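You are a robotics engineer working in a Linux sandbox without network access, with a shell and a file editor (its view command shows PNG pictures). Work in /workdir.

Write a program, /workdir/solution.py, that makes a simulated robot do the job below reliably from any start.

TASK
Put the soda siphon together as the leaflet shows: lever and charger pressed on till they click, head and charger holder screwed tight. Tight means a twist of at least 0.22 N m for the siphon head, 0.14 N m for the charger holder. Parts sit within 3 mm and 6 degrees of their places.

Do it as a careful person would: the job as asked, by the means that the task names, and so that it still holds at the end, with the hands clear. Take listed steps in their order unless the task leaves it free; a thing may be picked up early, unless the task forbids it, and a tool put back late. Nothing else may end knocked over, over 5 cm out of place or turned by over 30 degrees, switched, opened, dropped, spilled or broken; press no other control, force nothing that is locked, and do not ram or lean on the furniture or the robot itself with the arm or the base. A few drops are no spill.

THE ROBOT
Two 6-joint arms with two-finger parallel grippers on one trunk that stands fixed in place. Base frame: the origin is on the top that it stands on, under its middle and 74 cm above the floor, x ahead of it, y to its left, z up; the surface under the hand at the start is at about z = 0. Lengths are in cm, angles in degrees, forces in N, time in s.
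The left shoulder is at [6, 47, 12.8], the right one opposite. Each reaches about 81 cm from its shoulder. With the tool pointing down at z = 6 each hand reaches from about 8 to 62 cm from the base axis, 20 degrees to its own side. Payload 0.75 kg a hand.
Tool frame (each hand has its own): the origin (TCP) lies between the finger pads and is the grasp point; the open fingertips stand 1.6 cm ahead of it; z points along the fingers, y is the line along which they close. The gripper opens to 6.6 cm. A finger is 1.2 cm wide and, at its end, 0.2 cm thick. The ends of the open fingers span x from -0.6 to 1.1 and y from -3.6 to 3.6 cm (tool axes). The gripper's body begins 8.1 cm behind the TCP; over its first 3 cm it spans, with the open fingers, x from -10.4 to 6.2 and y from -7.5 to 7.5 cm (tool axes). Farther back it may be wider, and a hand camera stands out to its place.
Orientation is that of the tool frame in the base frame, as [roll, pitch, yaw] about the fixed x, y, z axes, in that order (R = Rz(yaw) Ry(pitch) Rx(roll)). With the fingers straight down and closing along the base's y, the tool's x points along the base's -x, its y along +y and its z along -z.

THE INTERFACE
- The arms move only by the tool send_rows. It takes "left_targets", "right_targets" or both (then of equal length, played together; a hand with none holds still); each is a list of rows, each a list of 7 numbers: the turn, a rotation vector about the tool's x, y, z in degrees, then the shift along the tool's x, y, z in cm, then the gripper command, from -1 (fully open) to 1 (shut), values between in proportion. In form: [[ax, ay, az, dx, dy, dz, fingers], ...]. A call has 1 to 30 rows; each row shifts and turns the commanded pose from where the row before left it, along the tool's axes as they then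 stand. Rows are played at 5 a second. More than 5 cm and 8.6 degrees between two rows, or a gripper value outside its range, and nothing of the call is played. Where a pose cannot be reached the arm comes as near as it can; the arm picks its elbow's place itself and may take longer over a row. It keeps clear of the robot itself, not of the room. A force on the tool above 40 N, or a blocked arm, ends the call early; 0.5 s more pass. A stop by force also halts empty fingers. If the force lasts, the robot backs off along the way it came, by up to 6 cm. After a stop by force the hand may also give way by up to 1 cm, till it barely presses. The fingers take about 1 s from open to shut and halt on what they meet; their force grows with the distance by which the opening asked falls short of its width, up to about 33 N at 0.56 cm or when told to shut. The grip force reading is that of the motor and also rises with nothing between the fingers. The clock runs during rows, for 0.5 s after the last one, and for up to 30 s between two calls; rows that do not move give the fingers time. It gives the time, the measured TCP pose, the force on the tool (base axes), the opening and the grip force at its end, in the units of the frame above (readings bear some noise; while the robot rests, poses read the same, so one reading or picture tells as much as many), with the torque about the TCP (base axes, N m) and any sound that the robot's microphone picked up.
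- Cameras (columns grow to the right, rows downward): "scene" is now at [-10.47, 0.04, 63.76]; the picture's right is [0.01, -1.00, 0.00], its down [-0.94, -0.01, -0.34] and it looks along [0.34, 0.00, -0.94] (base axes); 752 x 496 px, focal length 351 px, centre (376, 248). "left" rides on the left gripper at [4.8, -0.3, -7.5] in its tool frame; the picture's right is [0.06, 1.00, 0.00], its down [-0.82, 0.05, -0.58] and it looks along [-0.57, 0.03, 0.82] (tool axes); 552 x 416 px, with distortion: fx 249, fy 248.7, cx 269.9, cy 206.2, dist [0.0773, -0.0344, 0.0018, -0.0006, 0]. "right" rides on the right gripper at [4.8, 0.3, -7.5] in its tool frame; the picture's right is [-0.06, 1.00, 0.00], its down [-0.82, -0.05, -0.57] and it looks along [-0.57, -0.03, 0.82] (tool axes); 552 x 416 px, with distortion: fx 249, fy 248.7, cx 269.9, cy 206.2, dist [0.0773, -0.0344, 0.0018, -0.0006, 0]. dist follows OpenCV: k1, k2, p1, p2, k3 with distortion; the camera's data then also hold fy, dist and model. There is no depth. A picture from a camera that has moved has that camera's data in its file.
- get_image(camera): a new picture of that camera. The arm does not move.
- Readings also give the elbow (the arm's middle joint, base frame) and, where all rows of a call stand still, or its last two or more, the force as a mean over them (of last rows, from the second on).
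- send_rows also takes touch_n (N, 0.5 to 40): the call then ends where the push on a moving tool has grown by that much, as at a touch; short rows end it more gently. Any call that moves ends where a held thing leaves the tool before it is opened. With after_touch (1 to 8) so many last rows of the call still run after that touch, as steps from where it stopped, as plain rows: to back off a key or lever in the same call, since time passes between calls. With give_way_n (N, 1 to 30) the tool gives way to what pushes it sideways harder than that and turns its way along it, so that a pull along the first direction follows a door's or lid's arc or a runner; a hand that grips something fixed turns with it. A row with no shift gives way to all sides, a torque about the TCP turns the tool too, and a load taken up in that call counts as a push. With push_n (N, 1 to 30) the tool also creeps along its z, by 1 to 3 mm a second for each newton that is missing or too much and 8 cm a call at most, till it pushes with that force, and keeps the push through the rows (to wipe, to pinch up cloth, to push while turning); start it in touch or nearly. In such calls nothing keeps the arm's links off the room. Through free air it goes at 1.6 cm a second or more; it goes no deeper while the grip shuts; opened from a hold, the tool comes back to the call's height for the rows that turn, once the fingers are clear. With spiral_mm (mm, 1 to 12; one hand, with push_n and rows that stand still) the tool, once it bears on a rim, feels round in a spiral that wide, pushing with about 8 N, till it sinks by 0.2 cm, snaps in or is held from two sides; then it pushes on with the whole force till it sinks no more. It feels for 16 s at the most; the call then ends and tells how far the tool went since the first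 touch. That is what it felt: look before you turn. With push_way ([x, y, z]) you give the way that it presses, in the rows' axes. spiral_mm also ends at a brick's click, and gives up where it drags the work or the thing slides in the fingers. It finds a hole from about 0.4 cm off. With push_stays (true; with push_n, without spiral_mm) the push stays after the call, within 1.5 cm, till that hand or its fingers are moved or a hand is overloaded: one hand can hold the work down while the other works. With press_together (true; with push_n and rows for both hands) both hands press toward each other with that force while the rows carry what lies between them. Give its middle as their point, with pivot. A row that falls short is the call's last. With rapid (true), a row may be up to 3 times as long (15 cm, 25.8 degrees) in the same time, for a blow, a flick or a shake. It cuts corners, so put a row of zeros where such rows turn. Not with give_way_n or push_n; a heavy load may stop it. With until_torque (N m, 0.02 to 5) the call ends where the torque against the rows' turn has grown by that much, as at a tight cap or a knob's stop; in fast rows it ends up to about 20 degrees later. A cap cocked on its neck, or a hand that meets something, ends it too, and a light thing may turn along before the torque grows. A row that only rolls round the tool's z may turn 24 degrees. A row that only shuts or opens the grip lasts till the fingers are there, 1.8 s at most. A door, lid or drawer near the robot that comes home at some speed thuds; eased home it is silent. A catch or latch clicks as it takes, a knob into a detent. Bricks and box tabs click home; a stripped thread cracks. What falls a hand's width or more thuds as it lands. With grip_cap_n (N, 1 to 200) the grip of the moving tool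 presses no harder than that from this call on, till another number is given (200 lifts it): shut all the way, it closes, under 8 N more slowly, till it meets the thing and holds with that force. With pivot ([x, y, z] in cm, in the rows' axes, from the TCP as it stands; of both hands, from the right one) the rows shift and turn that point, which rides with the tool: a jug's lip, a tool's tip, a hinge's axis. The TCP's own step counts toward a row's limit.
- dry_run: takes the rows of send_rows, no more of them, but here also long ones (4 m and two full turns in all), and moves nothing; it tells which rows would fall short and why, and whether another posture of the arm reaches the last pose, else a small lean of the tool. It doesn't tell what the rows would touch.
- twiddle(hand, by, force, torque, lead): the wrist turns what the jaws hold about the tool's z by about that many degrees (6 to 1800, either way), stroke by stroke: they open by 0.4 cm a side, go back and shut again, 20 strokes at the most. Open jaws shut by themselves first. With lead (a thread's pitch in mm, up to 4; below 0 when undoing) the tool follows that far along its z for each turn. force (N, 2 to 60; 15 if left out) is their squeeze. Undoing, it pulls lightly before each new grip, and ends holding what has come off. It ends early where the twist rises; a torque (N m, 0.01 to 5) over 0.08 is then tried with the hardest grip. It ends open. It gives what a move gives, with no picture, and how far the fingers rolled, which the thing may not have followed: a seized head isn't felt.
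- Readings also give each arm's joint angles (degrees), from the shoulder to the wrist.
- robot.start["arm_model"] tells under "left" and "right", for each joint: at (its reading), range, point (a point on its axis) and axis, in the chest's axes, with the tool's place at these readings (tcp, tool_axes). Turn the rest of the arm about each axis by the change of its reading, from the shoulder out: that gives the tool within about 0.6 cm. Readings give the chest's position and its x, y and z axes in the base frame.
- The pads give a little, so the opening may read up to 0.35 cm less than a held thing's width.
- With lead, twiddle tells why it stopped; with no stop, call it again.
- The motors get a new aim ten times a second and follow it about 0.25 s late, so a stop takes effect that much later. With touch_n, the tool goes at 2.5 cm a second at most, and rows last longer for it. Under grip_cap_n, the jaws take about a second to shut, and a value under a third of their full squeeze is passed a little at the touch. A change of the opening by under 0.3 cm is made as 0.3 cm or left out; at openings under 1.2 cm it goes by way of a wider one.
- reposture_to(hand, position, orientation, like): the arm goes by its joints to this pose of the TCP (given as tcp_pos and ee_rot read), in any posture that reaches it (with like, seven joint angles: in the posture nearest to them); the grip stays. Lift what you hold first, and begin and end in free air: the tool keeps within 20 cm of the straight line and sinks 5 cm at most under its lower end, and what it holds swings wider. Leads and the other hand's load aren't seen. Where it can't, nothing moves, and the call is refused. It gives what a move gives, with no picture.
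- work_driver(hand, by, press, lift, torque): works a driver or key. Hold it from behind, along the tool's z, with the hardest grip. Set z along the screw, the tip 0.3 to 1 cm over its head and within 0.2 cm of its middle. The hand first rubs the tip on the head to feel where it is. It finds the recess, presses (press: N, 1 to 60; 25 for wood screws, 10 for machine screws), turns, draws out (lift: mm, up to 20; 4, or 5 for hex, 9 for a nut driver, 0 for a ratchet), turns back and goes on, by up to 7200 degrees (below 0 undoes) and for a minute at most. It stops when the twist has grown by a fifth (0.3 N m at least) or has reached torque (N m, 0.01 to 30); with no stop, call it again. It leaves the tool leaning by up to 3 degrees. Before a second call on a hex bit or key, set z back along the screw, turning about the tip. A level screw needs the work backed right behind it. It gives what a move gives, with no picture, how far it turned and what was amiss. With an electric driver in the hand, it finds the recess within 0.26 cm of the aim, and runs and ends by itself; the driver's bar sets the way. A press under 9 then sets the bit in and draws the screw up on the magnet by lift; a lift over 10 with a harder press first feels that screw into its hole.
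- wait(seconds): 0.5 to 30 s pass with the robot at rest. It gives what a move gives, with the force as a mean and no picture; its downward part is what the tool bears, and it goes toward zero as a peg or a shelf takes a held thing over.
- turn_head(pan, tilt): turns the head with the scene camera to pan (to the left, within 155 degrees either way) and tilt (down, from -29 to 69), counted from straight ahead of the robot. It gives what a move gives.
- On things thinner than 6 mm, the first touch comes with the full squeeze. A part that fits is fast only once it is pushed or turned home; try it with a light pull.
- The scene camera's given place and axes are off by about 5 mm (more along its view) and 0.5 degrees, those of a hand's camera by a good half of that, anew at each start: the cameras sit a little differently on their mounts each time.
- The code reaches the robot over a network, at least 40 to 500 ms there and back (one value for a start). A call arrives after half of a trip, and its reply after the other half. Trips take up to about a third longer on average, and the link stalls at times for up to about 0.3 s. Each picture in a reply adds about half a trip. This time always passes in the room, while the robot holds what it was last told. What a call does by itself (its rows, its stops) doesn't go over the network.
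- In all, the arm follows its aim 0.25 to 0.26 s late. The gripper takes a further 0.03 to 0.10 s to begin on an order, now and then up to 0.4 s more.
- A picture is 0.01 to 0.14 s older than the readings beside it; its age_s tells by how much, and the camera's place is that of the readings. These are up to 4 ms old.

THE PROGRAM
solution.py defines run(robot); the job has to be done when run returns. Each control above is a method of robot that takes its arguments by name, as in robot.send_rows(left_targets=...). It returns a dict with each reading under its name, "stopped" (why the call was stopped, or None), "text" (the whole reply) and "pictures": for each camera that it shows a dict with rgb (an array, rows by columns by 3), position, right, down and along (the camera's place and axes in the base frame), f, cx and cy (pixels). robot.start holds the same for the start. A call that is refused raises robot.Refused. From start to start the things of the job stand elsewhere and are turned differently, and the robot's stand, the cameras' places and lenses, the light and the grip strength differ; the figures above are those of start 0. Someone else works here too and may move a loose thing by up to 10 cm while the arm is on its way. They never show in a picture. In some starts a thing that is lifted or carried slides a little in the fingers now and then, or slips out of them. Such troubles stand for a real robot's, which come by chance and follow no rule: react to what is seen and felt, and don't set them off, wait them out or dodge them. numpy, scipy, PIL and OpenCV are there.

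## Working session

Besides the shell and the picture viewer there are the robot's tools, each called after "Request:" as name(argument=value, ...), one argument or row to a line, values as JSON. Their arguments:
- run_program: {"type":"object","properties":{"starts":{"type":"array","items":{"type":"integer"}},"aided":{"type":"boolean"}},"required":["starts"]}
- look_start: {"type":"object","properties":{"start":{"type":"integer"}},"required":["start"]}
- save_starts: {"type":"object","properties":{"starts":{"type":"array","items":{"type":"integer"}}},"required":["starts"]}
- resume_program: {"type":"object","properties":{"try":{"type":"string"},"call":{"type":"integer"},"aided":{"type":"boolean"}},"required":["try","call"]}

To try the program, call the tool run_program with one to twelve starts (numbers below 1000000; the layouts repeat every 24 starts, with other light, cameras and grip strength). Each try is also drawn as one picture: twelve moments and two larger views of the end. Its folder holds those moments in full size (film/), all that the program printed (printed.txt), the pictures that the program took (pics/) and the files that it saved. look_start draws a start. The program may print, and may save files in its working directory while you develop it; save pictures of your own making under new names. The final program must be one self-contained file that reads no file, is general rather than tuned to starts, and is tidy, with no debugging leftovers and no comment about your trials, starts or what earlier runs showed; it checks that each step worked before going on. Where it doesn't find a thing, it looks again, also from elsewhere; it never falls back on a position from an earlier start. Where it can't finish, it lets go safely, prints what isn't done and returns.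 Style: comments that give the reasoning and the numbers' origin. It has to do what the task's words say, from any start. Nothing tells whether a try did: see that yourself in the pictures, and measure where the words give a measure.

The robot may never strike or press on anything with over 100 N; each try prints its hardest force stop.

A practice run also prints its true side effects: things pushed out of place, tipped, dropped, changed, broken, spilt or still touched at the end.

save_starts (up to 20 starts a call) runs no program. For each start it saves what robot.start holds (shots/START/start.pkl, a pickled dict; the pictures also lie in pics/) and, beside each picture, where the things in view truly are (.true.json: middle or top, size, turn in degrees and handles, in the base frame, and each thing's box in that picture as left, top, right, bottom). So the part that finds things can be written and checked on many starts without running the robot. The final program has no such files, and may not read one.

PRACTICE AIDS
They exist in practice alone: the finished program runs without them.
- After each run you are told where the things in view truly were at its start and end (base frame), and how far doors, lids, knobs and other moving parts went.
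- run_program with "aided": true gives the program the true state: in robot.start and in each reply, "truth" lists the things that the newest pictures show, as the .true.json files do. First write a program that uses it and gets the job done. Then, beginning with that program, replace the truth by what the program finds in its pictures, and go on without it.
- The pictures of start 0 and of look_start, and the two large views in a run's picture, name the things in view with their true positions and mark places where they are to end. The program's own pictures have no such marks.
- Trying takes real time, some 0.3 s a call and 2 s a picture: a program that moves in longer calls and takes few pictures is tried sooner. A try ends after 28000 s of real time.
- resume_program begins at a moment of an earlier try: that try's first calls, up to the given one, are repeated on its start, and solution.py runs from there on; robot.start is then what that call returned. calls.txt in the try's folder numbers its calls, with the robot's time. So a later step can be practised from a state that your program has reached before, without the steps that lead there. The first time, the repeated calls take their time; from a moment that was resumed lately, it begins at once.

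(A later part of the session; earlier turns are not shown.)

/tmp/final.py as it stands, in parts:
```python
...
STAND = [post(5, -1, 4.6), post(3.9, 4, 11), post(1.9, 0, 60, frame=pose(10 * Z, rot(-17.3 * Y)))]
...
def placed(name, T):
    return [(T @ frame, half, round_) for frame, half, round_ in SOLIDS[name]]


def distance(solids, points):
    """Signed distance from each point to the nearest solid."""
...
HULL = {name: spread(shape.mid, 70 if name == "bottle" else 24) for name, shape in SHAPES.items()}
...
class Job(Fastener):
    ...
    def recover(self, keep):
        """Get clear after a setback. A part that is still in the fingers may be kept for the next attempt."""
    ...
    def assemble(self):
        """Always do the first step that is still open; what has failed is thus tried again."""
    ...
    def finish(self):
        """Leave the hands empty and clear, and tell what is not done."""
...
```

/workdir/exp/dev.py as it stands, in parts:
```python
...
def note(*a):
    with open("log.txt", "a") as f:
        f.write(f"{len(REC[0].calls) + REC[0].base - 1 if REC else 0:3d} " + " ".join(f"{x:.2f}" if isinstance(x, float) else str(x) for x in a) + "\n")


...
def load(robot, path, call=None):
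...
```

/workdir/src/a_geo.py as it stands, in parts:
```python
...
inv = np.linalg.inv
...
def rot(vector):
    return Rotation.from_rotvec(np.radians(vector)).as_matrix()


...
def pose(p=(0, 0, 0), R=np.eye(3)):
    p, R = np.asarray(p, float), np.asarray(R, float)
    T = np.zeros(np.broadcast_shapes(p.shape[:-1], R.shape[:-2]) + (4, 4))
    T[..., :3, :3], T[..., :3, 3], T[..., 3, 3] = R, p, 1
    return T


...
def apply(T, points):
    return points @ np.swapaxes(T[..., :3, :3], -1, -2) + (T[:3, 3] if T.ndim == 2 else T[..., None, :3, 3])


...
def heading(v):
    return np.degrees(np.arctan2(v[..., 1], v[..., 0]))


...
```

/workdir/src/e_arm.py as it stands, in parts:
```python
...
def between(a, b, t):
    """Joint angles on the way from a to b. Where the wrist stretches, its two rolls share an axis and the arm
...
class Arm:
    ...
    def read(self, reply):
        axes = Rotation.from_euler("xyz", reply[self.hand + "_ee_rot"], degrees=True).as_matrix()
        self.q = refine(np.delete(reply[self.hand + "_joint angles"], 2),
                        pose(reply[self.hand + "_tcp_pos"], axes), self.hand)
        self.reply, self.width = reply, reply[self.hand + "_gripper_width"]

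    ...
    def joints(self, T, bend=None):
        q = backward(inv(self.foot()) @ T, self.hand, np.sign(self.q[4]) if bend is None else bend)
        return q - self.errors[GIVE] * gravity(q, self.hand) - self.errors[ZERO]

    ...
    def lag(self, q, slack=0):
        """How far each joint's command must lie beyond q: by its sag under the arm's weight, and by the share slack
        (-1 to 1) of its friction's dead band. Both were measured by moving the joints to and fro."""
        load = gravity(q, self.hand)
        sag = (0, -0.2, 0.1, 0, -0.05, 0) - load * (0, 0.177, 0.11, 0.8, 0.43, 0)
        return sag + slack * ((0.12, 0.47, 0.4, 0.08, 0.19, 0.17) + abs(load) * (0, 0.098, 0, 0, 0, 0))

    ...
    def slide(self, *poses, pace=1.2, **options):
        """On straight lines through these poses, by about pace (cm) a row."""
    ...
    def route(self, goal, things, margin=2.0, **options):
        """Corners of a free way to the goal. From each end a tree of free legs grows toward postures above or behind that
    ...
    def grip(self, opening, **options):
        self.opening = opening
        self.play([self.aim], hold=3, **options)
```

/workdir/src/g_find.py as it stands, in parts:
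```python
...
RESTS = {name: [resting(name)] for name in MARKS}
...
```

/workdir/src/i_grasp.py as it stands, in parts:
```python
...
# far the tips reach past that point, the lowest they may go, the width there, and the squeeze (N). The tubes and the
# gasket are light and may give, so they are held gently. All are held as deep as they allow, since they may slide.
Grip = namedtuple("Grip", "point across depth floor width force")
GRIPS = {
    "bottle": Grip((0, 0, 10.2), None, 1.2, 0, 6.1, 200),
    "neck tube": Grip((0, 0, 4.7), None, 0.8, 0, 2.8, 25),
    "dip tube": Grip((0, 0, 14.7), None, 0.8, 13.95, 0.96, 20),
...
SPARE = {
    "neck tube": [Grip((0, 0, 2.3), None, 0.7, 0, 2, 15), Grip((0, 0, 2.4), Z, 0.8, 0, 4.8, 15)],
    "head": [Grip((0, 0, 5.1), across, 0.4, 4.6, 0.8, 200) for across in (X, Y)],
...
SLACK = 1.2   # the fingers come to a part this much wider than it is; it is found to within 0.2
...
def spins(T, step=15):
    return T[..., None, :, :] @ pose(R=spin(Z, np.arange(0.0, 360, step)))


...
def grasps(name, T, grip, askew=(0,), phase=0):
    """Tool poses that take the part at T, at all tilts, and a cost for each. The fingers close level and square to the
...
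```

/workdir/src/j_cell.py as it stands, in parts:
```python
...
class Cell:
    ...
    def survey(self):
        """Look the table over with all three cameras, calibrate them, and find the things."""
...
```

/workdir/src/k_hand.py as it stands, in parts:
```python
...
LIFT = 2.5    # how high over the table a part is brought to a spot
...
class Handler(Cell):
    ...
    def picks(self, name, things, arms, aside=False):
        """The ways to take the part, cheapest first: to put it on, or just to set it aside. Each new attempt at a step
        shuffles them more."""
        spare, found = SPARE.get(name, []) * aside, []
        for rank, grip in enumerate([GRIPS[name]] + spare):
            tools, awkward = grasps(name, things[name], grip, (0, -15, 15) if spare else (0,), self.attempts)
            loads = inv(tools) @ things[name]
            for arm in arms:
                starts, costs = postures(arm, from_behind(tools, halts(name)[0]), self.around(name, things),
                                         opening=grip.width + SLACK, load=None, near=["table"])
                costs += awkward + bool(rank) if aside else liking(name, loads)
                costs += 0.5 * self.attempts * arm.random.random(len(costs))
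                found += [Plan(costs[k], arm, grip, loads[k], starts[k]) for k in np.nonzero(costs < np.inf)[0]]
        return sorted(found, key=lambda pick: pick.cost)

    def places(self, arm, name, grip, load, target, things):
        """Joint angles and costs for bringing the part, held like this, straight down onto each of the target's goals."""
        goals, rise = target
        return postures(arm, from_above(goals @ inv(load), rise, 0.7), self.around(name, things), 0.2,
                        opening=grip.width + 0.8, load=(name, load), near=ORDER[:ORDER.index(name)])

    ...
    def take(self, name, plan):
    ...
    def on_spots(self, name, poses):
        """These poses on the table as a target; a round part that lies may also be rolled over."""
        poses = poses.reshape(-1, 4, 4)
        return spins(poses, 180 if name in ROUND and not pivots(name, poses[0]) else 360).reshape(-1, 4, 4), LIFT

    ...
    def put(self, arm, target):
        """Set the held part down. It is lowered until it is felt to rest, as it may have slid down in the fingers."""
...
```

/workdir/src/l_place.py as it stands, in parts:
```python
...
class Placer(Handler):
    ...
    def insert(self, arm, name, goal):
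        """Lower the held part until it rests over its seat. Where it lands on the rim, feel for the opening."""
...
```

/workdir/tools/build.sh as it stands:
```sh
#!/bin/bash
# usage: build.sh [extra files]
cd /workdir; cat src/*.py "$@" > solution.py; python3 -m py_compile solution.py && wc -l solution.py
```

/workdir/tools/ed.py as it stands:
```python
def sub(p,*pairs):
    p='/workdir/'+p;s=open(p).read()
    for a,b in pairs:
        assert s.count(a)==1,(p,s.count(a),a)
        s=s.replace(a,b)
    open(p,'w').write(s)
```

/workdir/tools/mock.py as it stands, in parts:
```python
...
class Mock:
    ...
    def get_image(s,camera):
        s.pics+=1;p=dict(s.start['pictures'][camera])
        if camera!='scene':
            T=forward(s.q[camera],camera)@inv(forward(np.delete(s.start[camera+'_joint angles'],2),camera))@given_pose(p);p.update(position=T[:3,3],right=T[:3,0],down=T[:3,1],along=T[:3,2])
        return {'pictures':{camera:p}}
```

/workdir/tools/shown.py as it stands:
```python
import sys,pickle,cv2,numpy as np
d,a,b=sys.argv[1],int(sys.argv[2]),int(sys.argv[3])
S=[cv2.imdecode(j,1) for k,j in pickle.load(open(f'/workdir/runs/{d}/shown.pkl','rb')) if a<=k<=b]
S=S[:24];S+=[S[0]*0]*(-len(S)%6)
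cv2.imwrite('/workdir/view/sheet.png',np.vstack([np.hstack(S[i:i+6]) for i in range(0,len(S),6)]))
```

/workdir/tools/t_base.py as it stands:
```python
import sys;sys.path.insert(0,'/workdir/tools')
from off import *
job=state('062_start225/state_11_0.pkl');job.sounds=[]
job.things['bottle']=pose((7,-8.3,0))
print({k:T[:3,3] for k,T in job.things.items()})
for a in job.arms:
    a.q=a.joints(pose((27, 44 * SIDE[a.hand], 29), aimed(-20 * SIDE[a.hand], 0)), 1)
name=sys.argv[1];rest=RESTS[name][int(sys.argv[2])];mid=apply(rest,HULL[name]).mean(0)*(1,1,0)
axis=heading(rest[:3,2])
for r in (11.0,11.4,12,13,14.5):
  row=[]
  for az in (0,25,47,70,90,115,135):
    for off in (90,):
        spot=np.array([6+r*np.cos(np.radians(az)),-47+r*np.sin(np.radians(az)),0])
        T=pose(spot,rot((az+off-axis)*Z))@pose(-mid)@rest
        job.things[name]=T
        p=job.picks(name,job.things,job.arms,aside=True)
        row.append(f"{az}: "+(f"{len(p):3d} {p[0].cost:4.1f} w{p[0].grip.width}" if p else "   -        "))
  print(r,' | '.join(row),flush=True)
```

```bash
cd /workdir && sed -n 98,160p src/g_find.py
```

```text
                found.append((merit[:, k].max(), T[merit[:, k].argmax(), k] @ rest))
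    return [T for merit, T in sorted(found, key=lambda pair: -pair[0])[:5] if merit > 0.2]


def nearest(name, T, views):
    """The six closest of the views that show the part at this pose."""
    points = apply(T, HULL[name])
    return sorted((view for view in views if view.sees(points).mean() > 0.15),
                  key=lambda view: norm(view.eye - points.mean(0)))[:6]


def on_table(name, T, views, things, shift=0.5):
    """Fit a part that rests on the table or on the bottle. Its lean is then known, but for a head that has fallen over."""
    yaw, lean = 0.01 if pivots(name, T) else 6, 3 if name == "head" and fallen(name, T) else 0.01
    others = [thing for thing in things.items() if thing[0] != name]
    return fit(SHAPES[name], T, nearest(name, T, views), (shift, shift, 0.1, lean, lean, yaw), others,
               pose(apply(T, SHAPES[name].centre)))


def end_for_end(T, views, things):
    """The holder's pose turned end for end, its share, and how strongly the views speak for it (above 0: more than for
    T). The closed end is rounded and ribbed; the ribs run on past the middle, so the stripes there are that end's."""
    (T, share), (other, rival) = (on_table("holder", P, views, things, 0.2) for P in (T, T @ pose(7 * Z, rot(180 * X))))
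    around, z = np.meshgrid(np.radians(np.arange(0, 360, 7.5)), np.r_[1.7:2.4:6j, 3.2:3.8:6j, 4.6:5.3:6j])
    normals = np.stack([np.cos(around), np.sin(around), 0 * z], -1)
    points, unlike = apply(T, 1.33 * normals + z[..., None] * Z), np.full(2, 1e-9)
    for view in views:
        facing = (normals @ T[:3, :3].T * unit(view.eye - points)).sum(-1) > 0.6
        seen = (facing & view.sees(points.reshape(-1, 3)).reshape(z.shape)).all(0)
        grey = np.log(sample(view.rgb, view.project(points)).mean(-1) + 10).reshape(3, 6, -1).mean(1)
        stripes = np.roll(grey, 1, 1) - np.roll(grey, -1, 1)
        unlike += (abs(stripes[::2] - stripes[1]) * seen).sum(1) / norm(view.eye - T[:3, 3]) ** 2
    return other, rival, 10 * (rival - share) + np.log(unlike[1] / unlike[0])   # each term is about 1 in a clear case


def find(name, views, things):
    """The part's best pose in these views, and its share. Unless it is seen to lie as laid out, all rests are tried."""
    best, fixed = (None, 0.0), STAND + placed("leaflet", things["leaflet"])
    for k, rest in enumerate(RESTS[name]):
        for T in search(name, rest, views, things):
            T, share = on_table(name, T, views, things)
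            if share > best[1] and distance(fixed if k else STAND, apply(T, HULL[name])).min() > -0.5:
                best = T, share
        if k == 0 and best[1] > 0.45:
            break
    if name == "holder" and best[1]:
        T, share, odds = end_for_end(best[0], views, things)
        best = (T, share) if odds > 0 else best
    return best
```

```bash
cd /workdir && export OMP_NUM_THREADS=1 OPENBLAS_NUM_THREADS=1 && python3 - <<'E'
import sys; sys.path.insert(0,'tools')
from ed import sub
sub('src/g_find.py',
("""    best, fixed = (None, 0.0), STAND + placed("leaflet", things["leaflet"])
""","""    best, taken = (None, 0.0), STAND + [solid for thing in things.items() if thing[0] != name for solid in placed(*thing)]
"""),
("distance(fixed if k else STAND,","distance(taken if k else STAND,"))
E
cat > exp/m20.py <<'E'


def main(robot):
    start = dict(robot.start)
    start["pictures"] = {c: robot.get_image(camera=c)["pictures"][c] for c in ("left", "right", "scene")}
    robot.start = start
    job = Job(robot)
    job.survey()
    name, rest = "neck tube", RESTS["neck tube"][1]
    mid, az, r = apply(rest, HULL[name]).mean(0) * (1, 1, 0), 47, 11.6
    spot = np.array([6 + r * np.cos(np.radians(az)), -47 + r * np.sin(np.radians(az)), 0])
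    T = np.array([pose(spot, rot((az + off - heading(rest[:3, 2])) * Z)) @ pose(-mid) @ rest for off in (90, -90)])
    target = job.on_spots(name, T)
    picks = [p for p in job.picks(name, job.things, job.arms, aside=True) if p.grip.width > 4]
    plan = job.plan(name, picks, target, job.things)
    note("PLAN", len(picks), plan.cost)
    job.put(job.take(name, plan), target)
    job.missing[name] = job.things[name]
    job.steps_left = lambda: iter([] if "neck tube" in job.fitted else [(job.place, "neck tube")])
    globals()["save"] = lambda *a: None
    job.assemble()
    job.finish()
E
tools/build.sh exp/dev.py exp/m20.py; awk 'length>125' src/g_find.py
```

```text
2528 solution.py
```

Request:
resume_program(
  try="073_start249",
  call=129,
)

```text
start 249: the program ran to its end; ended at 466 s after 68 calls; force stops 0; side effects: siphon neck is still touched; picture: runs/076_start249/film.png
truly, at the start (base frame, cm): soda siphon bottle middle [19.2, 24.2, 7.7], turned 2.0 degrees; neck tube middle [-13.3, -20.4, 2.4], turned 72.0 degrees; dip tube middle [-0.2, -21.1, 8.2], turned 88.0 degrees; gasket middle [8.4, -22.1, 0.4], turned -16.0 degrees; siphon head middle [8.3, 23.3, 2.8], turned 58.0 degrees; siphon lever middle [-2.6, 31.2, 0.9], turned -48.0 degrees; soda charger middle [1.7, 11.4, 0.9], turned 127.0 degrees; charger holder middle [11.4, -0.5, 1.4], turned 75.0 degrees
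truly, at the end (base frame, cm): soda siphon bottle middle [7.0, -8.3, 7.7], turned -29.0 degrees; neck tube middle [-9.2, -24.7, 1.1], turned 41.0 degrees; dip tube middle [-0.2, -21.1, 8.2], turned 88.0 degrees; gasket middle [8.4, -22.1, 0.4], turned -16.0 degrees; siphon head middle [8.3, 23.3, 2.8], turned 58.0 degrees; siphon lever middle [-2.6, 31.2, 0.9], turned -48.0 degrees; soda charger middle [1.7, 11.4, 0.9], turned 127.0 degrees; charger holder middle [11.4, -0.5, 1.4], turned 75.0 degrees; drying block middle [-0.2, -21.1, 1.5], turned 88.0 degrees; leaflet middle [-18.4, 7.4, 13.3], turned 88.0 degrees
Traceback (most recent call last):
  File "solution.py", line 2501, in run
    main(robot)
    ~~~~^^^^^^^
  File "solution.py", line 2523, in main
    job.put(job.take(name, plan), target)
            ~~~~~~~~^^^^^^^^^^^^
  File "solution.py", line 1769, in take
    raise Setback(f"the fingers missed the {name}")
<run_path>.Setback: the fingers missed the neck tube
```

```bash
cd /workdir && grep -v "^      \[" runs/076_start249/log.txt | cut -c1-200 | sed -n 9,50p; python3 tools/shown.py 076_start249 50 70
```

```text
 56 find lever 0.79 [-4.04 29.48  0.03] [ 0. -0.  1.]
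 56 find neck tube 0.67 [ -7.54 -26.77   0.95] [-0.61  0.79  0.08]
 56 find gasket 0.91 [  8.56 -22.24  -0.02] [0. 0. 1.]
 56 sighted bottle 0.77 [-0.02 -0.07  0.02  0.    0.    0.  ]
 56 sighted block 0.96 [-0.01 -0.08  0.03  0.    0.    0.  ]
 56 sighted dip tube 0.77 [-0.01 -0.08  0.   -0.   -0.   -0.  ]
 56 sighted head 0.82 [-0.    0.03 -0.01  0.    0.    0.04]
 56 sighted holder 0.80 [-0.03 -0.02 -0.04  0.   -0.   -0.  ]
 56 sighted charger 0.88 [-0.02  0.01 -0.05 -0.   -0.   -0.21]
 56 sighted lever 0.79 [-0.03  0.04 -0.02  0.    0.    0.02]
 56 sighted neck tube 0.67 [-0.01 -0.08 -0.   -0.   -0.    0.03]
 56 sighted gasket 0.92 [-0.02 -0.06  0.02 -0.    0.   -0.  ]
 56 PLAN 75 5.98
 56 take neck tube 5.98 right [132.97   2.52 119.18  -9.02  73.12  82.94] [-0.3   0.91 -0.29] (0, 0, 2.4)
 59 sighted neck tube 0.72 [ 0.11  0.07 -0.17 -0.   -0.   -0.04]
 61 sighted neck tube 0.48 [ 0.    0.02 -0.05  0.    0.    0.05]
 61 sighted neck tube 0.57 [ 0.02 -0.   -0.02 -0.   -0.   -0.11]
 63    creep [ 0.19 -0.05 -0.73] 0.00 [-0.08 -0.1  -0.16] 0.32
 64    creep [ 0.14  0.01 -0.43] 0.00 [ 0.01 -0.05 -0.03] 0.46
 65    creep [ 0.08 -0.05 -0.17] 0.00 [-0.07 -0.07 -0.08] 0.42
 66    creep [ 0.09 -0.07 -0.12] 0.07 [-0.14 -0.19 -0.08] 11.65
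 68 grip neck tube 5.19 13.30
 68 Traceback (most recent call last):
  File "solution.py", line 2501, in run
    main(robot)
    ~~~~^^^^^^^
  File "solution.py", line 2523, in main
    job.put(job.take(name, plan), target)
            ~~~~~~~~^^^^^^^^^^^^
  File "solution.py", line 1769, in take
    raise Setback(f"the fingers missed the {name}")
<run_path>.Setback: the fingers missed the neck tube
```

View /workdir/runs/076_start249/film.png

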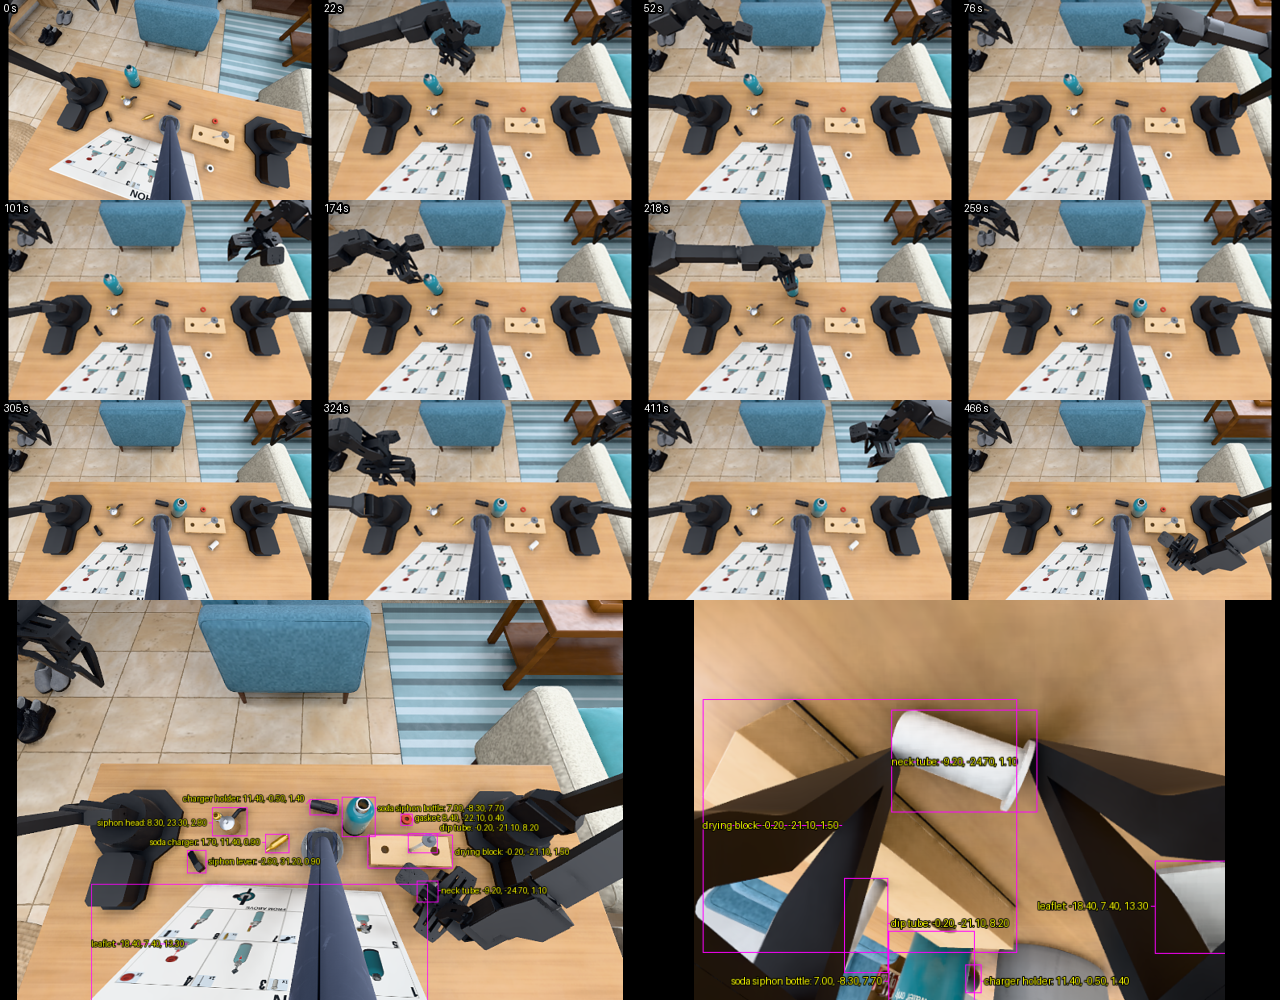

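```bash
cd /workdir && export OMP_NUM_THREADS=1 OPENBLAS_NUM_THREADS=1 && python3 - <<'E'
import sys; sys.path.insert(0,'tools')
from ed import sub
sub('src/k_hand.py',
("""            tools, awkward = grasps(name, things[name], grip, (0, -15, 15) if spare else (0,), self.attempts)
""","""            askew = (0, -15, 15) if spare and grip.across is not Z else (0,)   # flat ends would jam between the pads
            tools, awkward = grasps(name, things[name], grip, askew, self.attempts)
"""))
E
python3 tools/t_base.py "neck tube" 1
```

```text
{'leaflet': array([-8.81,  6.95,  0.  ]), 'bottle': array([ 7. , -8.3,  0. ]), 'block': array([ -0.08, -21.25,   0.02]), 'dip tube': array([ -0.06, -21.27,   0.55]), 'head': array([ 6.21, 23.09, -0.03]), 'holder': array([12.36,  2.74,  1.32]), 'charger': array([-0.01, 13.8 ,  0.9 ]), 'lever': array([-4.13, 29.5 , -0.01]), 'neck tube': array([-13.14, -20.57,   0.02]), 'gasket': array([  8.48, -22.26,   0.02])}
11.0 0:    -         | 25:    -         | 47:    -         | 70:    -         | 90:    -         | 115:    -         | 135:    -        
11.4 0:   1  5.3 w4.8 | 25:   1  4.7 w4.8 | 47:   1  4.4 w4.8 | 70:   1  4.5 w4.8 | 90:   1  4.7 w4.8 | 115:    -         | 135:    -        
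12 0:   4  2.5 w4.8 | 25:   4  2.4 w4.8 | 47:   4  2.4 w4.8 | 70:   4  2.4 w4.8 | 90:   3  2.4 w4.8 | 115:    -         | 135:    -        
13 0:  12  2.0 w4.8 | 25:  14  2.0 w4.8 | 47:  14  2.0 w4.8 | 70:  14  2.0 w4.8 | 90:  12  2.2 w4.8 | 115:   1  5.0 w4.8 | 135:   3  4.4 w4.8
14.5 0: 131  1.9 w4.8 | 25: 131  1.9 w4.8 | 47: 121  1.9 w4.8 | 70:  92  1.9 w4.8 | 90:  48  3.0 w2 | 115:   5  3.6 w2.8 | 135:  36  2.9 w4.8
```

```bash
cd /workdir && sed -i 's/Grip((0, 0, 2.4), Z, 0.8, 0, 4.8, 15)/Grip((0, 0, 2.4), Z, 0.7, 0, 4.8, 15)/' src/i_grasp.py && sed -i 's/47, 11.6/47, 11.7/' exp/m20.py && tools/build.sh exp/dev.py exp/m20.py
```

```text
2529 solution.py
```

Request:
resume_program(
  try="073_start249",
  call=129,
)

```text
start 249: the program ran to its end; ended at 467 s after 68 calls; force stops 0; side effects: siphon neck is still touched; picture: runs/077_start249/film.png
truly, at the start (base frame, cm): soda siphon bottle middle [19.2, 24.2, 7.7], turned 2.0 degrees; neck tube middle [-13.3, -20.4, 2.4], turned 72.0 degrees; dip tube middle [-0.2, -21.1, 8.2], turned 88.0 degrees; gasket middle [8.4, -22.1, 0.4], turned -16.0 degrees; siphon head middle [8.3, 23.3, 2.8], turned 58.0 degrees; siphon lever middle [-2.6, 31.2, 0.9], turned -48.0 degrees; soda charger middle [1.7, 11.4, 0.9], turned 127.0 degrees; charger holder middle [11.4, -0.5, 1.4], turned 75.0 degrees
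truly, at the end (base frame, cm): soda siphon bottle middle [7.0, -8.3, 7.7], turned -29.0 degrees; neck tube middle [-9.2, -24.7, 3.3], turned 40.0 degrees; dip tube middle [-0.2, -21.1, 8.2], turned 88.0 degrees; gasket middle [8.4, -22.1, 0.4], turned -16.0 degrees; siphon head middle [8.3, 23.3, 2.8], turned 58.0 degrees; siphon lever middle [-2.6, 31.2, 0.9], turned -48.0 degrees; soda charger middle [1.7, 11.4, 0.9], turned 127.0 degrees; charger holder middle [11.4, -0.5, 1.4], turned 75.0 degrees; drying block middle [-0.2, -21.1, 1.5], turned 88.0 degrees; leaflet middle [-18.4, 7.4, 13.3], turned 88.0 degrees
e(name, plan), target)
    ~~~~~~~^^^^^^^^^^^^^^^^^^^^^^^^^^^^^^
  File "solution.py", line 1886, in put
    name, goal = arm.load[0], self.carry(arm, target)
                              ~~~~~~~~~~^^^^^^^^^^^^^
  File "solution.py", line 1856, in carry
    raise Setback(f"the {name} cannot be put there the way it is held")
<run_path>.Setback: the neck tube cannot be put there the way it is held
```

```bash
cd /workdir && python3 - <<'E'
import sys; sys.path.insert(0,'tools')
from ed import sub
s=open('exp/m20.py').read()
a=s.index('    mid, az, r');b=s.index('    job.missing[name]')
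s=s[:a]+'''    mid = apply(rest, HULL[name]).mean(0) * (1, 1, 0)
    def ring_(r):
        return job.on_spots(name, np.array([pose((6 + r * np.cos(np.radians(az)), -47 + r * np.sin(np.radians(az)), 0), rot((az + off - heading(rest[:3, 2])) * Z)) @ pose(-mid) @ rest for off in (90, -90) for az in range(30, 70, 5)]))
    picks = [p for p in job.picks(name, job.things, job.arms, aside=True) if p.grip.width > 4]
    plan = job.plan(name, picks, ring_(11.7), job.things)
    arm = job.take(name, plan)
    for r in np.arange(11.4, 14, 0.1):
        if job.places(arm, name, arm.grasp, arm.load[1], ring_(r), job.things)[1].min() < 4:
            break
    note("RADIUS", r)
    try:
        job.put(arm, ring_(r))
    except Setback as e:
        note("SETBACK", e)
        job.recover(False)
'''+s[b:]
open('exp/m20.py','w').write(s)
E
tools/build.sh exp/dev.py exp/m20.py
```

```text
2536 solution.py
```

Request:
resume_program(
  try="073_start249",
  call=129,
)

```text
start 249: the program ran to its end; ended at 718 s after 178 calls; force stops 0; side effects: none; picture: runs/078_start249/film.png
truly, at the start (base frame, cm): soda siphon bottle middle [19.2, 24.2, 7.7], turned 2.0 degrees; neck tube middle [-13.3, -20.4, 2.4], turned 72.0 degrees; dip tube middle [-0.2, -21.1, 8.2], turned 88.0 degrees; gasket middle [8.4, -22.1, 0.4], turned -16.0 degrees; siphon head middle [8.3, 23.3, 2.8], turned 58.0 degrees; siphon lever middle [-2.6, 31.2, 0.9], turned -48.0 degrees; soda charger middle [1.7, 11.4, 0.9], turned 127.0 degrees; charger holder middle [11.4, -0.5, 1.4], turned 75.0 degrees
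truly, at the end (base frame, cm): soda siphon bottle middle [7.0, -8.3, 7.7], turned -29.0 degrees; neck tube middle [7.0, -8.3, 13.2], turned 139.0 degrees; dip tube middle [-0.2, -21.1, 8.2], turned 88.0 degrees; gasket middle [8.4, -22.1, 0.4], turned -16.0 degrees; siphon head middle [8.3, 23.3, 2.8], turned 58.0 degrees; siphon lever middle [-2.6, 31.2, 0.9], turned -48.0 degrees; soda charger middle [1.7, 11.4, 0.9], turned 127.0 degrees; charger holder middle [11.4, -0.5, 1.4], turned 75.0 degrees; drying block middle [-0.2, -21.1, 1.5], turned 88.0 degrees
Setback: the neck tube is not where it was
The siphon is put together.
```

```bash
cd /workdir && grep -v "^      \[\|creep\|review" runs/078_start249/log.txt | cut -c1-200 | sed -n 20,70p
```

```text
 56 sighted gasket 0.92 [ 0.01 -0.07  0.02 -0.   -0.   -0.  ]
 56 take neck tube 6.65 right [159.27   9.52 126.56 -36.68  76.59 141.19] [-0.06  1.   -0.06] (0, 0, 2.4)
 59 sighted neck tube 0.54 [ 0.2   0.15 -0.14 -0.   -0.    1.05]
 61 sighted neck tube 0.47 [-0.12 -0.13  0.1  -0.   -0.   -1.7 ]
 61 sighted neck tube 0.48 [ 0.06  0.07 -0.06 -0.   -0.    0.79]
 66 grip neck tube 4.83 13.50
 68 in hand neck tube 0.32 0.33 0.34 [ 0.01 -0.04 -0.06 -0.84 -0.4   2.07] [ 0.09  0.02 -0.01 -0.48  1.37  1.24]
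 68 RADIUS 13.90
 68 SETBACK the neck tube cannot be put there the way it is held
 71 in hand neck tube 0.34 0.33 0.27 [ 0.    0.    0.   -0.05 -0.03  0.01] [ 0.08  0.02 -0.01 -0.65  5.8   1.08]
 83 sighted neck tube 0.54 [-0.06 -0.19 -0.24  0.    0.   -3.14]
 95 find neck tube 0.76 [ -7.31 -26.24   0.97] [-0.5   0.86  0.08]
 95 STEP place neck tube 520.00
 95 outlook 
 95 relay neck tube 13.82 [ 13.2 -20.4   0. ]
 95 take neck tube 5.92 right [107.91   7.68 114.28  17.33  74.03  -6.34] [-0.93  0.27 -0.26] (0, 0, 4.7)
 98 sighted neck tube 0.73 [-0.03 -0.02 -0.2   0.    0.   -0.05]
100 sighted neck tube 0.47 [-0.01 -0.01 -0.04  0.    0.   -0.21]
100 sighted neck tube 0.57 [-0.01 -0.   -0.02  0.    0.    0.06]
107 grip neck tube 2.46 27.00
109 in hand neck tube 0.10 0.10 0.08 [-0.01 -0.14 -0.04  0.12 -0.03 -0.21] [ 0.39  0.01 -0.4  -0.02  7.87  0.13]
112 in hand neck tube 0.09 0.08 0.16 [-0.04 -0.2   0.02  0.23  0.03 -0.56] [ -2.36  -0.14   2.06   1.11 -31.06  -1.  ]
124 sighted neck tube 0.20 [-0.02  1.28 -0.03  0.    0.   -0.  ]
124 SETBACK the neck tube is not where it was
136 find neck tube 0.96 [ 13.52 -18.86   0.03] [-0. -0.  1.]
136 STEP place neck tube 652.50
136 take neck tube 3.12 right [ 75.02  -4.65 118.78   0.96  69.37  -6.37] [ 0.05  0.   -1.  ] (0, 0, 4.7)
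138 sighted neck tube 0.90 [ 0.02 -0.01  0.02  0.   -0.    0.  ]
140 sighted neck tube 0.91 [ 0.02  0.01 -0.03  0.   -0.   -0.  ]
140 sighted neck tube 0.93 [-0.01 -0.    0.    0.   -0.   -0.  ]
146 grip neck tube 2.60 26.80
148 in hand neck tube 0.84 0.84 0.83 [-0.06 -0.04 -0.12  0.47 -0.62  0.06] [ 0.   -0.   -0.01  0.05 -0.05  0.07]
150 in hand neck tube 0.82 0.76 0.76 [ 0.01  0.01 -0.02 -0.15 -0.01 -0.03] [ 0.02  0.02 -0.04 -0.22 -0.09  0.02]
150 vantages [[2.5, 5.0, 0.0], [2.5, -5.0, -2.5]] [267.31 297.23]
152 in hand neck tube 0.79 0.69 0.66 [-0.    0.01  0.   -0.06 -0.01 -0.01] [ 0.01  0.01 -0.04 -0.11 -0.23  0.02]
154 in hand neck tube 0.80 0.82 0.83 [ 0.    0.   -0.   -0.04  0.01  0.  ] [ 0.01  0.01 -0.02 -0.08 -0.06  0.06]
155 sighted bottle 0.82 [ 0.01 -0.    0.01 -0.   -0.   -0.  ]
165 lowered neck tube [0. 0.] 3.42 [-0.02  0.03] [ 0.2  -0.08  0.14]
166 in hand neck tube 0.63 0.19 0.69 [ 0.01  0.01 -0.02 -0.13 -0.06 -0.01] [ 0.14  0.05  0.18 -0.71  1.15 -0.04]
172 lowered neck tube [0. 0.] 0.90 [ 0.05 -0.01] [0.19 0.02 0.27]
176 seated neck tube 0.94 [-0.01  0.01  0.05  0.72  0.35 -0.  ]
```

```bash
cd /workdir && grep -h -A9 "take neck tube" runs/0[4-7]*/log.txt | grep -v "creep\|sighted" | awk '/take neck/{split($0,a,"] \\[");split(a[2],b,"]");n=split(b[1],c," "); lie=(c[3]>-0.8); if(lie)print} lie&&/grip|in hand/{print}' | cut -c1-170 | head -60; python3 tools/shown.py 078_start249 105 125
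```

```text
 55 take neck tube 7.59 right [ 66.02  43.95  58.1   36.89  45.03 -54.76] [-0.71  0.   -0.71] (0, 0, 4.7)
 71 take neck tube 2.57 left [ 50.07  -0.34 123.26  18.05  51.18 103.71] [-0.92  0.   -0.38] (0, 0, 4.7)
 81 grip neck tube 2.70 9.40
 83 in hand neck tube 0.64 0.63 0.68 [-0.01 -0.17 -0.07  0.66 -0.75 -1.41] [-0.01 -0.01 -0.01  0.11 -0.64 -0.11]
 70 take neck tube 1.98 left [ 81.81  22.09  89.37  -3.48  79.07 -23.77] [-0.97  0.   -0.26] (0, 0, 4.7)
 80 grip neck tube 2.70 9.80
 82 in hand neck tube 0.72 0.72 0.70 [ 0.09 -0.12 -0.04  0.12 -0.26 -0.26] [-0.01  0.    0.01  0.02 -0.65  0.08]
 85 in hand neck tube 0.49 0.26 0.34 [-0.   -0.    0.01  0.02 -0.07 -0.05] [ 0.02 -0.01 -0.4  -0.04  1.45  0.11]
 69 take neck tube 10.66 left [ 81.47   4.65 119.93 -15.46  78.27 -30.28] [-0.87 -0.   -0.5 ] (0, 0, 4.7)
 79 grip neck tube 2.60 21.60
 81 in hand neck tube 0.69 0.74 0.73 [ 0.04  0.09 -0.34  0.02  0.38  0.17] [-0.02 -0.   -0.06  0.03 -1.62  0.06]
 95 take neck tube 10.28 right [104.31   8.09 118.15 -38.97  58.46 -68.99] [-0.79 -0.   -0.61] (0, 0, 4.7)
106 grip neck tube 1.93 24.20
 55 take neck tube 7.62 right [ 65.85  44.17  57.74  36.69  45.17 -54.6 ] [-0.71 -0.   -0.71] (0, 0, 4.7)
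 66 grip neck tube 2.63 21.70
 68 in hand neck tube 0.51 0.52 0.52 [-0.08  0.02 -0.04 -0.12 -0.02  0.25] [ 0.    0.   -0.03  0.09 -0.28  0.17]
262 take neck tube 25.20 left [116.67  22.28  92.19 -15.96  79.79 137.6 ] [-0.96  0.    0.29] (0, 0, 4.7)
272 grip neck tube 2.67 22.40
274 in hand neck tube 0.82 0.82 0.81 [-0.06 -0.07 -0.2  -0.06  1.79 -0.05] [-0.   -0.   -0.01 -0.02  0.2  -0.01]
278 in hand neck tube 0.52 0.22 0.19 [ 0.   -0.    0.01 -0.02 -0.17 -0.04] [  0.13  -0.07   0.77  -0.08 -13.2   -0.49]
 91 take neck tube 10.29 left [  67.57  -16.03  147.34  -43.63   32.17 -100.98] [-0.79 -0.   -0.61] (0, 0, 4.7)
102 grip neck tube 2.67 22.70
104 in hand neck tube 0.60 0.59 0.62 [-0.22 -0.01  0.03  0.29 -1.29 -0.15] [ 0.   -0.   -0.01  0.25  0.02  0.09]
119 take neck tube 8.65 left [ 55.2   -4.58 133.45 -31.    58.14 114.51] [ 0.8   0.   -0.59] (0, 0, 4.7)
129 grip neck tube 2.65 24.10
131 in hand neck tube 0.23 0.23 0.19 [-0.05 -0.09 -0.04  0.35  0.47  0.46] [ 0.04 -0.01 -0.03  0.06  6.98  0.06]
 55 take neck tube 7.58 right [ 65.91  44.07  58.15  37.03  45.02 -55.22] [-0.71 -0.   -0.71] (0, 0, 4.7)
 65 grip neck tube 2.65 22.60
 67 in hand neck tube 0.51 0.53 0.43 [-0.12 -0.01 -0.02  0.01 -0.8  -0.05] [-0.11  0.01  0.13  0.07 -0.87 -0.14]
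 69 in hand neck tube 0.46 0.45 0.50 [ 0.01 -0.01 -0.03 -0.17 -0.23  0.1 ] [ 0.01 -0.01 -0.03 -0.2  -0.45 -0.13]
 74 take neck tube 2.99 left [73.77 27.96 81.62 16.03 81.95 -5.11] [-0.97 -0.02 -0.26] (0, 0, 4.7)
 85 grip neck tube 2.54 22.90
 87 in hand neck tube 0.48 0.49 0.63 [ 0.    0.11 -0.03 -0.2  -0.59  1.14] [-0.06  0.01  0.03  0.16 -4.6   0.34]
 71 take neck tube 2.77 left [  93.74   -0.55  124.04  -19.41   46.71 -122.95] [-0.92  0.   -0.38] (0, 0, 4.7)
 81 grip neck tube 2.55 23.50
 83 in hand neck tube 0.29 0.26 0.72 [-0.04  0.11 -0.09 -0.29 -0.79  1.04] [ 0.15  0.   -0.31 -0.12  0.61  0.26]
 86 in hand neck tube 0.49 0.25 0.29 [ 0.01  0.   -0.02 -0.02 -0.04  0.05] [-0.22 -0.01 -0.13 -0.08 -1.72  0.05]
 71 take neck tube 1.16 left [  72.66   27.83   80.44   12.99   75.85 -108.64] [-0.99  0.    0.13] (0, 0, 4.7)
 82 grip neck tube 2.66 22.50
 84 in hand neck tube 0.26 0.24 0.36 [ 0.02  0.06 -0.12  0.1   0.95  0.58] [ 0.   -0.   -0.04  0.02  0.68  0.03]
 99 take neck tube 9.75 right [ 81.62  46.79  49.79 -13.5  102.77   4.04] [-0.9  -0.27 -0.35] (0, 0, 2.3)
 56 take neck tube 5.98 right [132.97   2.52 119.18  -9.02  73.12  82.94] [-0.3   0.91 -0.29] (0, 0, 2.4)
 68 grip neck tube 5.19 13.30
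 56 take neck tube 6.65 right [159.21   9.61 126.52 -36.57  76.67 141.23] [-0.06  1.   -0.06] (0, 0, 2.4)
 66 grip neck tube 4.79 15.10
 68 in hand neck tube 0.49 0.51 0.51 [-0.15 -0.06  0.17 -1.89 -0.11  1.72] [-0.01 -0.02  0.06 -0.79 -3.36 -0.02]
 56 take neck tube 6.65 right [159.27   9.52 126.56 -36.68  76.59 141.19] [-0.06  1.   -0.06] (0, 0, 2.4)
 66 grip neck tube 4.83 13.50
 68 in hand neck tube 0.32 0.33 0.34 [ 0.01 -0.04 -0.06 -0.84 -0.4   2.07] [ 0.09  0.02 -0.01 -0.48  1.37  1.24]
 95 take neck tube 5.92 right [107.91   7.68 114.28  17.33  74.03  -6.34] [-0.93  0.27 -0.26] (0, 0, 4.7)
107 grip neck tube 2.46 27.00
109 in hand neck tube 0.10 0.10 0.08 [-0.01 -0.14 -0.04  0.12 -0.03 -0.21] [ 0.39  0.01 -0.4  -0.02  7.87  0.13]
```

View /workdir/view/sheet.png

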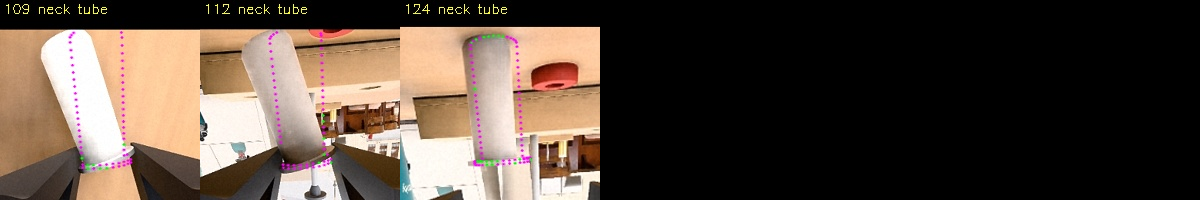

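```bash
cd /workdir && export OMP_NUM_THREADS=1 OPENBLAS_NUM_THREADS=1 && python3 - <<'E'
import sys; sys.path.insert(0,'tools')
from ed import sub
sub('src/k_hand.py',
("""            askew = (0, -15, 15) if spare and grip.across is not Z else (0,)   # flat ends would jam between the pads
""","""            askew = (0, -15, 15) if spare and not grip.jams else (0,)
"""))
sub('src/i_grasp.py',
("""gasket are light and may give, so they are held gently. All are held as deep as they allow, since they may slide.
Grip = namedtuple("Grip", "point across depth floor width force")""",
"""gasket are light and may give, so they are held gently. All are held as deep as they allow, since they may slide.
# A part that is taken askew is squared by the pads, but a flange or two flat ends jam between them instead.
Grip = namedtuple("Grip", "point across depth floor width force jams", defaults=[False])"""),
("Grip((0, 0, 4.7), None, 0.8, 0, 2.8, 25)","Grip((0, 0, 4.7), None, 0.8, 0, 2.8, 25, jams=True)"),
("Z, 0.7, 0, 4.8, 15)","Z, 0.7, 0, 4.8, 15, jams=True)"))
sub('exp/m20.py',("return job.on_spots(name, np.array(","return (lambda T: (spins(T, 10).reshape(-1, 4, 4), LIFT))(np.array("),(".min() < 4:",".min() < 9:"))
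E
tools/build.sh exp/dev.py exp/m20.py
```

```text
2537 solution.py
```

Request:
resume_program(
  try="073_start249",
  call=129,
)

```text
start 249: the program ran to its end; ended at 679 s after 165 calls; force stops 0; side effects: none; picture: runs/079_start249/film.png
truly, at the start (base frame, cm): soda siphon bottle middle [19.2, 24.2, 7.7], turned 2.0 degrees; neck tube middle [-13.3, -20.4, 2.4], turned 72.0 degrees; dip tube middle [-0.2, -21.1, 8.2], turned 88.0 degrees; gasket middle [8.4, -22.1, 0.4], turned -16.0 degrees; siphon head middle [8.3, 23.3, 2.8], turned 58.0 degrees; siphon lever middle [-2.6, 31.2, 0.9], turned -48.0 degrees; soda charger middle [1.7, 11.4, 0.9], turned 127.0 degrees; charger holder middle [11.4, -0.5, 1.4], turned 75.0 degrees
truly, at the end (base frame, cm): soda siphon bottle middle [7.0, -8.3, 7.7], turned -29.0 degrees; neck tube middle [7.0, -8.3, 13.2], turned -112.0 degrees; dip tube middle [-0.2, -21.1, 8.2], turned 88.0 degrees; gasket middle [8.4, -22.1, 0.4], turned -16.0 degrees; siphon head middle [8.3, 23.3, 2.8], turned 58.0 degrees; siphon lever middle [-2.6, 31.2, 0.9], turned -48.0 degrees; soda charger middle [1.7, 11.4, 0.9], turned 127.0 degrees; charger holder middle [11.4, -0.5, 1.4], turned 75.0 degrees; drying block middle [-0.2, -21.1, 1.5], turned 88.0 degrees
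The siphon is put together.
```

```bash
cd /workdir && grep -v "^      \[\|creep\|review" runs/079_start249/log.txt | cut -c1-200 | sed -n 21,80p
```

```text
 56 take neck tube 4.30 right [144.23  -4.03 130.18 -22.87  64.02 118.64] [-0.03  1.   -0.08] (0, 0, 2.4)
 58 sighted neck tube 0.71 [ 0.11  0.06 -0.15  0.    0.    0.32]
 60 sighted neck tube 0.48 [ 0.04  0.05  0.    0.   -0.    0.08]
 60 sighted neck tube 0.60 [-0.03 -0.04  0.03  0.   -0.   -0.05]
 65 grip neck tube 4.79 12.70
 67 in hand neck tube 0.38 0.38 0.37 [ 0.01 -0.02 -0.02 -1.65  0.11  1.39] [-0.   -0.    0.02 -0.71 19.31 -0.49]
 67 RADIUS 11.40
 68 SHORT [ 56.17 -22.45 146.03   2.61  74.43  -1.36] [ 50.47 -19.91 150.93   3.18  67.38  -8.67]
 68 SETBACK the right arm has fallen short
 72 in hand neck tube 0.39 0.37 0.45 [ 0.    0.   -0.   -0.05 -0.01  0.04] [ 0.   -0.01  0.04 -0.99  0.57 -0.06]
 85 sighted neck tube 0.74 [-0.08  0.01 -0.23  0.    0.    0.04]
 96 find neck tube 0.78 [ 15.17 -32.35   0.98] [-0.86  0.5   0.08]
 96 STEP place neck tube 538.30
 96 outlook 
 96 relay neck tube 11.83 [ 13.2 -28.8   0. ]
 96 take neck tube 3.94 right [104.11  -8.89 138.65 -20.63  74.33 143.76] [ 0.82 -0.   -0.57] (0, 0, 4.7)
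 98 sighted neck tube 0.68 [ 0.01 -0.01  0.03  0.    0.    0.12]
100 sighted neck tube 0.42 [ 0.03 -0.02 -0.04  0.    0.   -0.06]
100 sighted neck tube 0.54 [-0.    0.    0.    0.    0.    0.02]
106 grip neck tube 2.65 27.30
108 in hand neck tube 0.26 0.25 0.28 [ 0.04 -0.   -0.17 -0.01 -0.77 -0.02] [ 0.11  0.06 -0.36 -0.43 -0.32 -0.65]
111 in hand neck tube 0.45 0.69 0.65 [ 0.06 -0.04  0.    0.21  0.4   0.3 ] [-0.07 -0.03  0.11  0.17 -0.67  0.26]
124 sighted neck tube 0.73 [-0.03  0.02 -0.01  0.    0.    0.  ]
126 STEP place neck tube 615.80
126 take neck tube 3.00 right [ 69.26 -23.05 136.31   0.65  70.19 -12.05] [ 0.05 -0.   -1.  ] (0, 0, 4.7)
128 sighted neck tube 0.94 [ 0.01 -0.01  0.02  0.   -0.    0.  ]
130 sighted neck tube 0.92 [-0.01 -0.02 -0.02  0.   -0.    0.  ]
130 sighted neck tube 0.93 [ 0.    0.02 -0.03  0.   -0.    0.  ]
135 grip neck tube 2.56 26.60
137 in hand neck tube 0.84 0.84 0.81 [-0.03  0.03 -0.12 -0.45 -0.79 -0.03] [ 0.    0.   -0.02 -0.04 -0.12 -0.01]
139 in hand neck tube 0.83 0.79 0.78 [ 0.    0.   -0.01 -0.02 -0.01  0.  ] [ 0.    0.01 -0.03 -0.09 -0.12 -0.  ]
139 vantages [[2.5, 5.0, 0.0], [2.5, -5.0, -2.5]] [261.76 286.95]
141 in hand neck tube 0.82 0.74 0.73 [-0.   -0.   -0.    0.01 -0.06  0.  ] [-0.    0.   -0.03 -0.06 -0.24  0.01]
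143 in hand neck tube 0.83 0.83 0.83 [ 0.    0.   -0.   -0.04  0.   -0.  ] [ 0.    0.01 -0.02 -0.12 -0.09  0.  ]
144 sighted bottle 0.86 [ 0.02 -0.    0.04  0.   -0.   -0.  ]
155 lowered neck tube [0. 0.] 3.27 [-0.08  0.03] [ 0.23 -0.27 -0.02]
156 in hand neck tube 0.77 0.61 0.66 [ 0.    0.   -0.01 -0.   -0.03  0.  ] [ 0.12  0.05 -0.09 -0.55  0.76 -0.04]
159 lowered neck tube [0. 0.] 0.93 [-0.02 -0.01] [-0.14 -0.25  0.03]
163 seated neck tube 0.94 [-0.   -0.01  0.08  0.29 -0.08 -0.  ]
```

```bash
cd /workdir && grep -n "TEXT" runs/079_start249/log.txt | cut -c1-400; cat > exp/m21.py <<'E'


def main(robot):
    job = load(robot, "/workdir/runs/062_start225/state_11_0.pkl", 129)
    job.things["bottle"] = pose((7, -8.3, 0))
    name, rest, arm = "neck tube", RESTS["neck tube"][1], job.arms[1]
    mid = apply(rest, HULL[name]).mean(0) * (1, 1, 0)
    for r in (11.4, 12, 13):
        for az in (10, 47, 80):
            job.things[name] = T = pose((6 + r * np.cos(np.radians(az)), -47 + r * np.sin(np.radians(az)), 0), rot((az + 90 - heading(rest[:3, 2])) * Z)) @ pose(-mid) @ rest
            for p in job.picks(name, job.things, job.arms, aside=True)[:3]:
                arm.opening = p.grip.width + SLACK
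                try:
                    c = arm.route(p.start, job.things)
                except Setback:
                    note(r, az, "no way"); continue
                path = [q for a, b in zip(c, c[1:]) for q in between(a, b, np.linspace(0, 1, 22 // (len(c) - 1) + 1)[1:])]
                path += [arm.joints(T @ inv(p.load) @ pose(-back * Z), np.sign(p.start[4])) for back in (4, 3, 2, 1, 0.5, 0)]
                rows = arm.rows([q + arm.lag(q) for q in path], (999, 999))
                text = robot._r.dry_run(right_targets=rows)["text"]
                note(r, az, p.cost, p.start.round(), path[-1].round(), len(rows), text[:260].replace("\n", " | "))
E
tools/build.sh exp/dev.py exp/m21.py
```

```text
2529 solution.py
```

Request:
resume_program(
  try="073_start249",
  call=129,
)

```text
start 249: the program ran to its end; ended at 312 s after 23 calls; force stops 0; side effects: none; picture: runs/080_start249/film.png
truly, at the start (base frame, cm): soda siphon bottle middle [19.2, 24.2, 7.7], turned 2.0 degrees; neck tube middle [-13.3, -20.4, 2.4], turned 72.0 degrees; dip tube middle [-0.2, -21.1, 8.2], turned 88.0 degrees; gasket middle [8.4, -22.1, 0.4], turned -16.0 degrees; siphon head middle [8.3, 23.3, 2.8], turned 58.0 degrees; siphon lever middle [-2.6, 31.2, 0.9], turned -48.0 degrees; soda charger middle [1.7, 11.4, 0.9], turned 127.0 degrees; charger holder middle [11.4, -0.5, 1.4], turned 75.0 degrees
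truly, at the end (base frame, cm): soda siphon bottle middle [7.0, -8.3, 7.7], turned -29.0 degrees; neck tube middle [-9.2, -24.7, 1.1], turned 41.0 degrees; dip tube middle [-0.2, -21.1, 8.2], turned 88.0 degrees; gasket middle [8.4, -22.1, 0.4], turned -16.0 degrees; siphon head middle [8.3, 23.3, 2.8], turned 58.0 degrees; siphon lever middle [-2.6, 31.2, 0.9], turned -48.0 degrees; soda charger middle [1.7, 11.4, 0.9], turned 127.0 degrees; charger holder middle [11.4, -0.5, 1.4], turned 75.0 degrees; drying block middle [-0.2, -21.1, 1.5], turned 88.0 degrees
```

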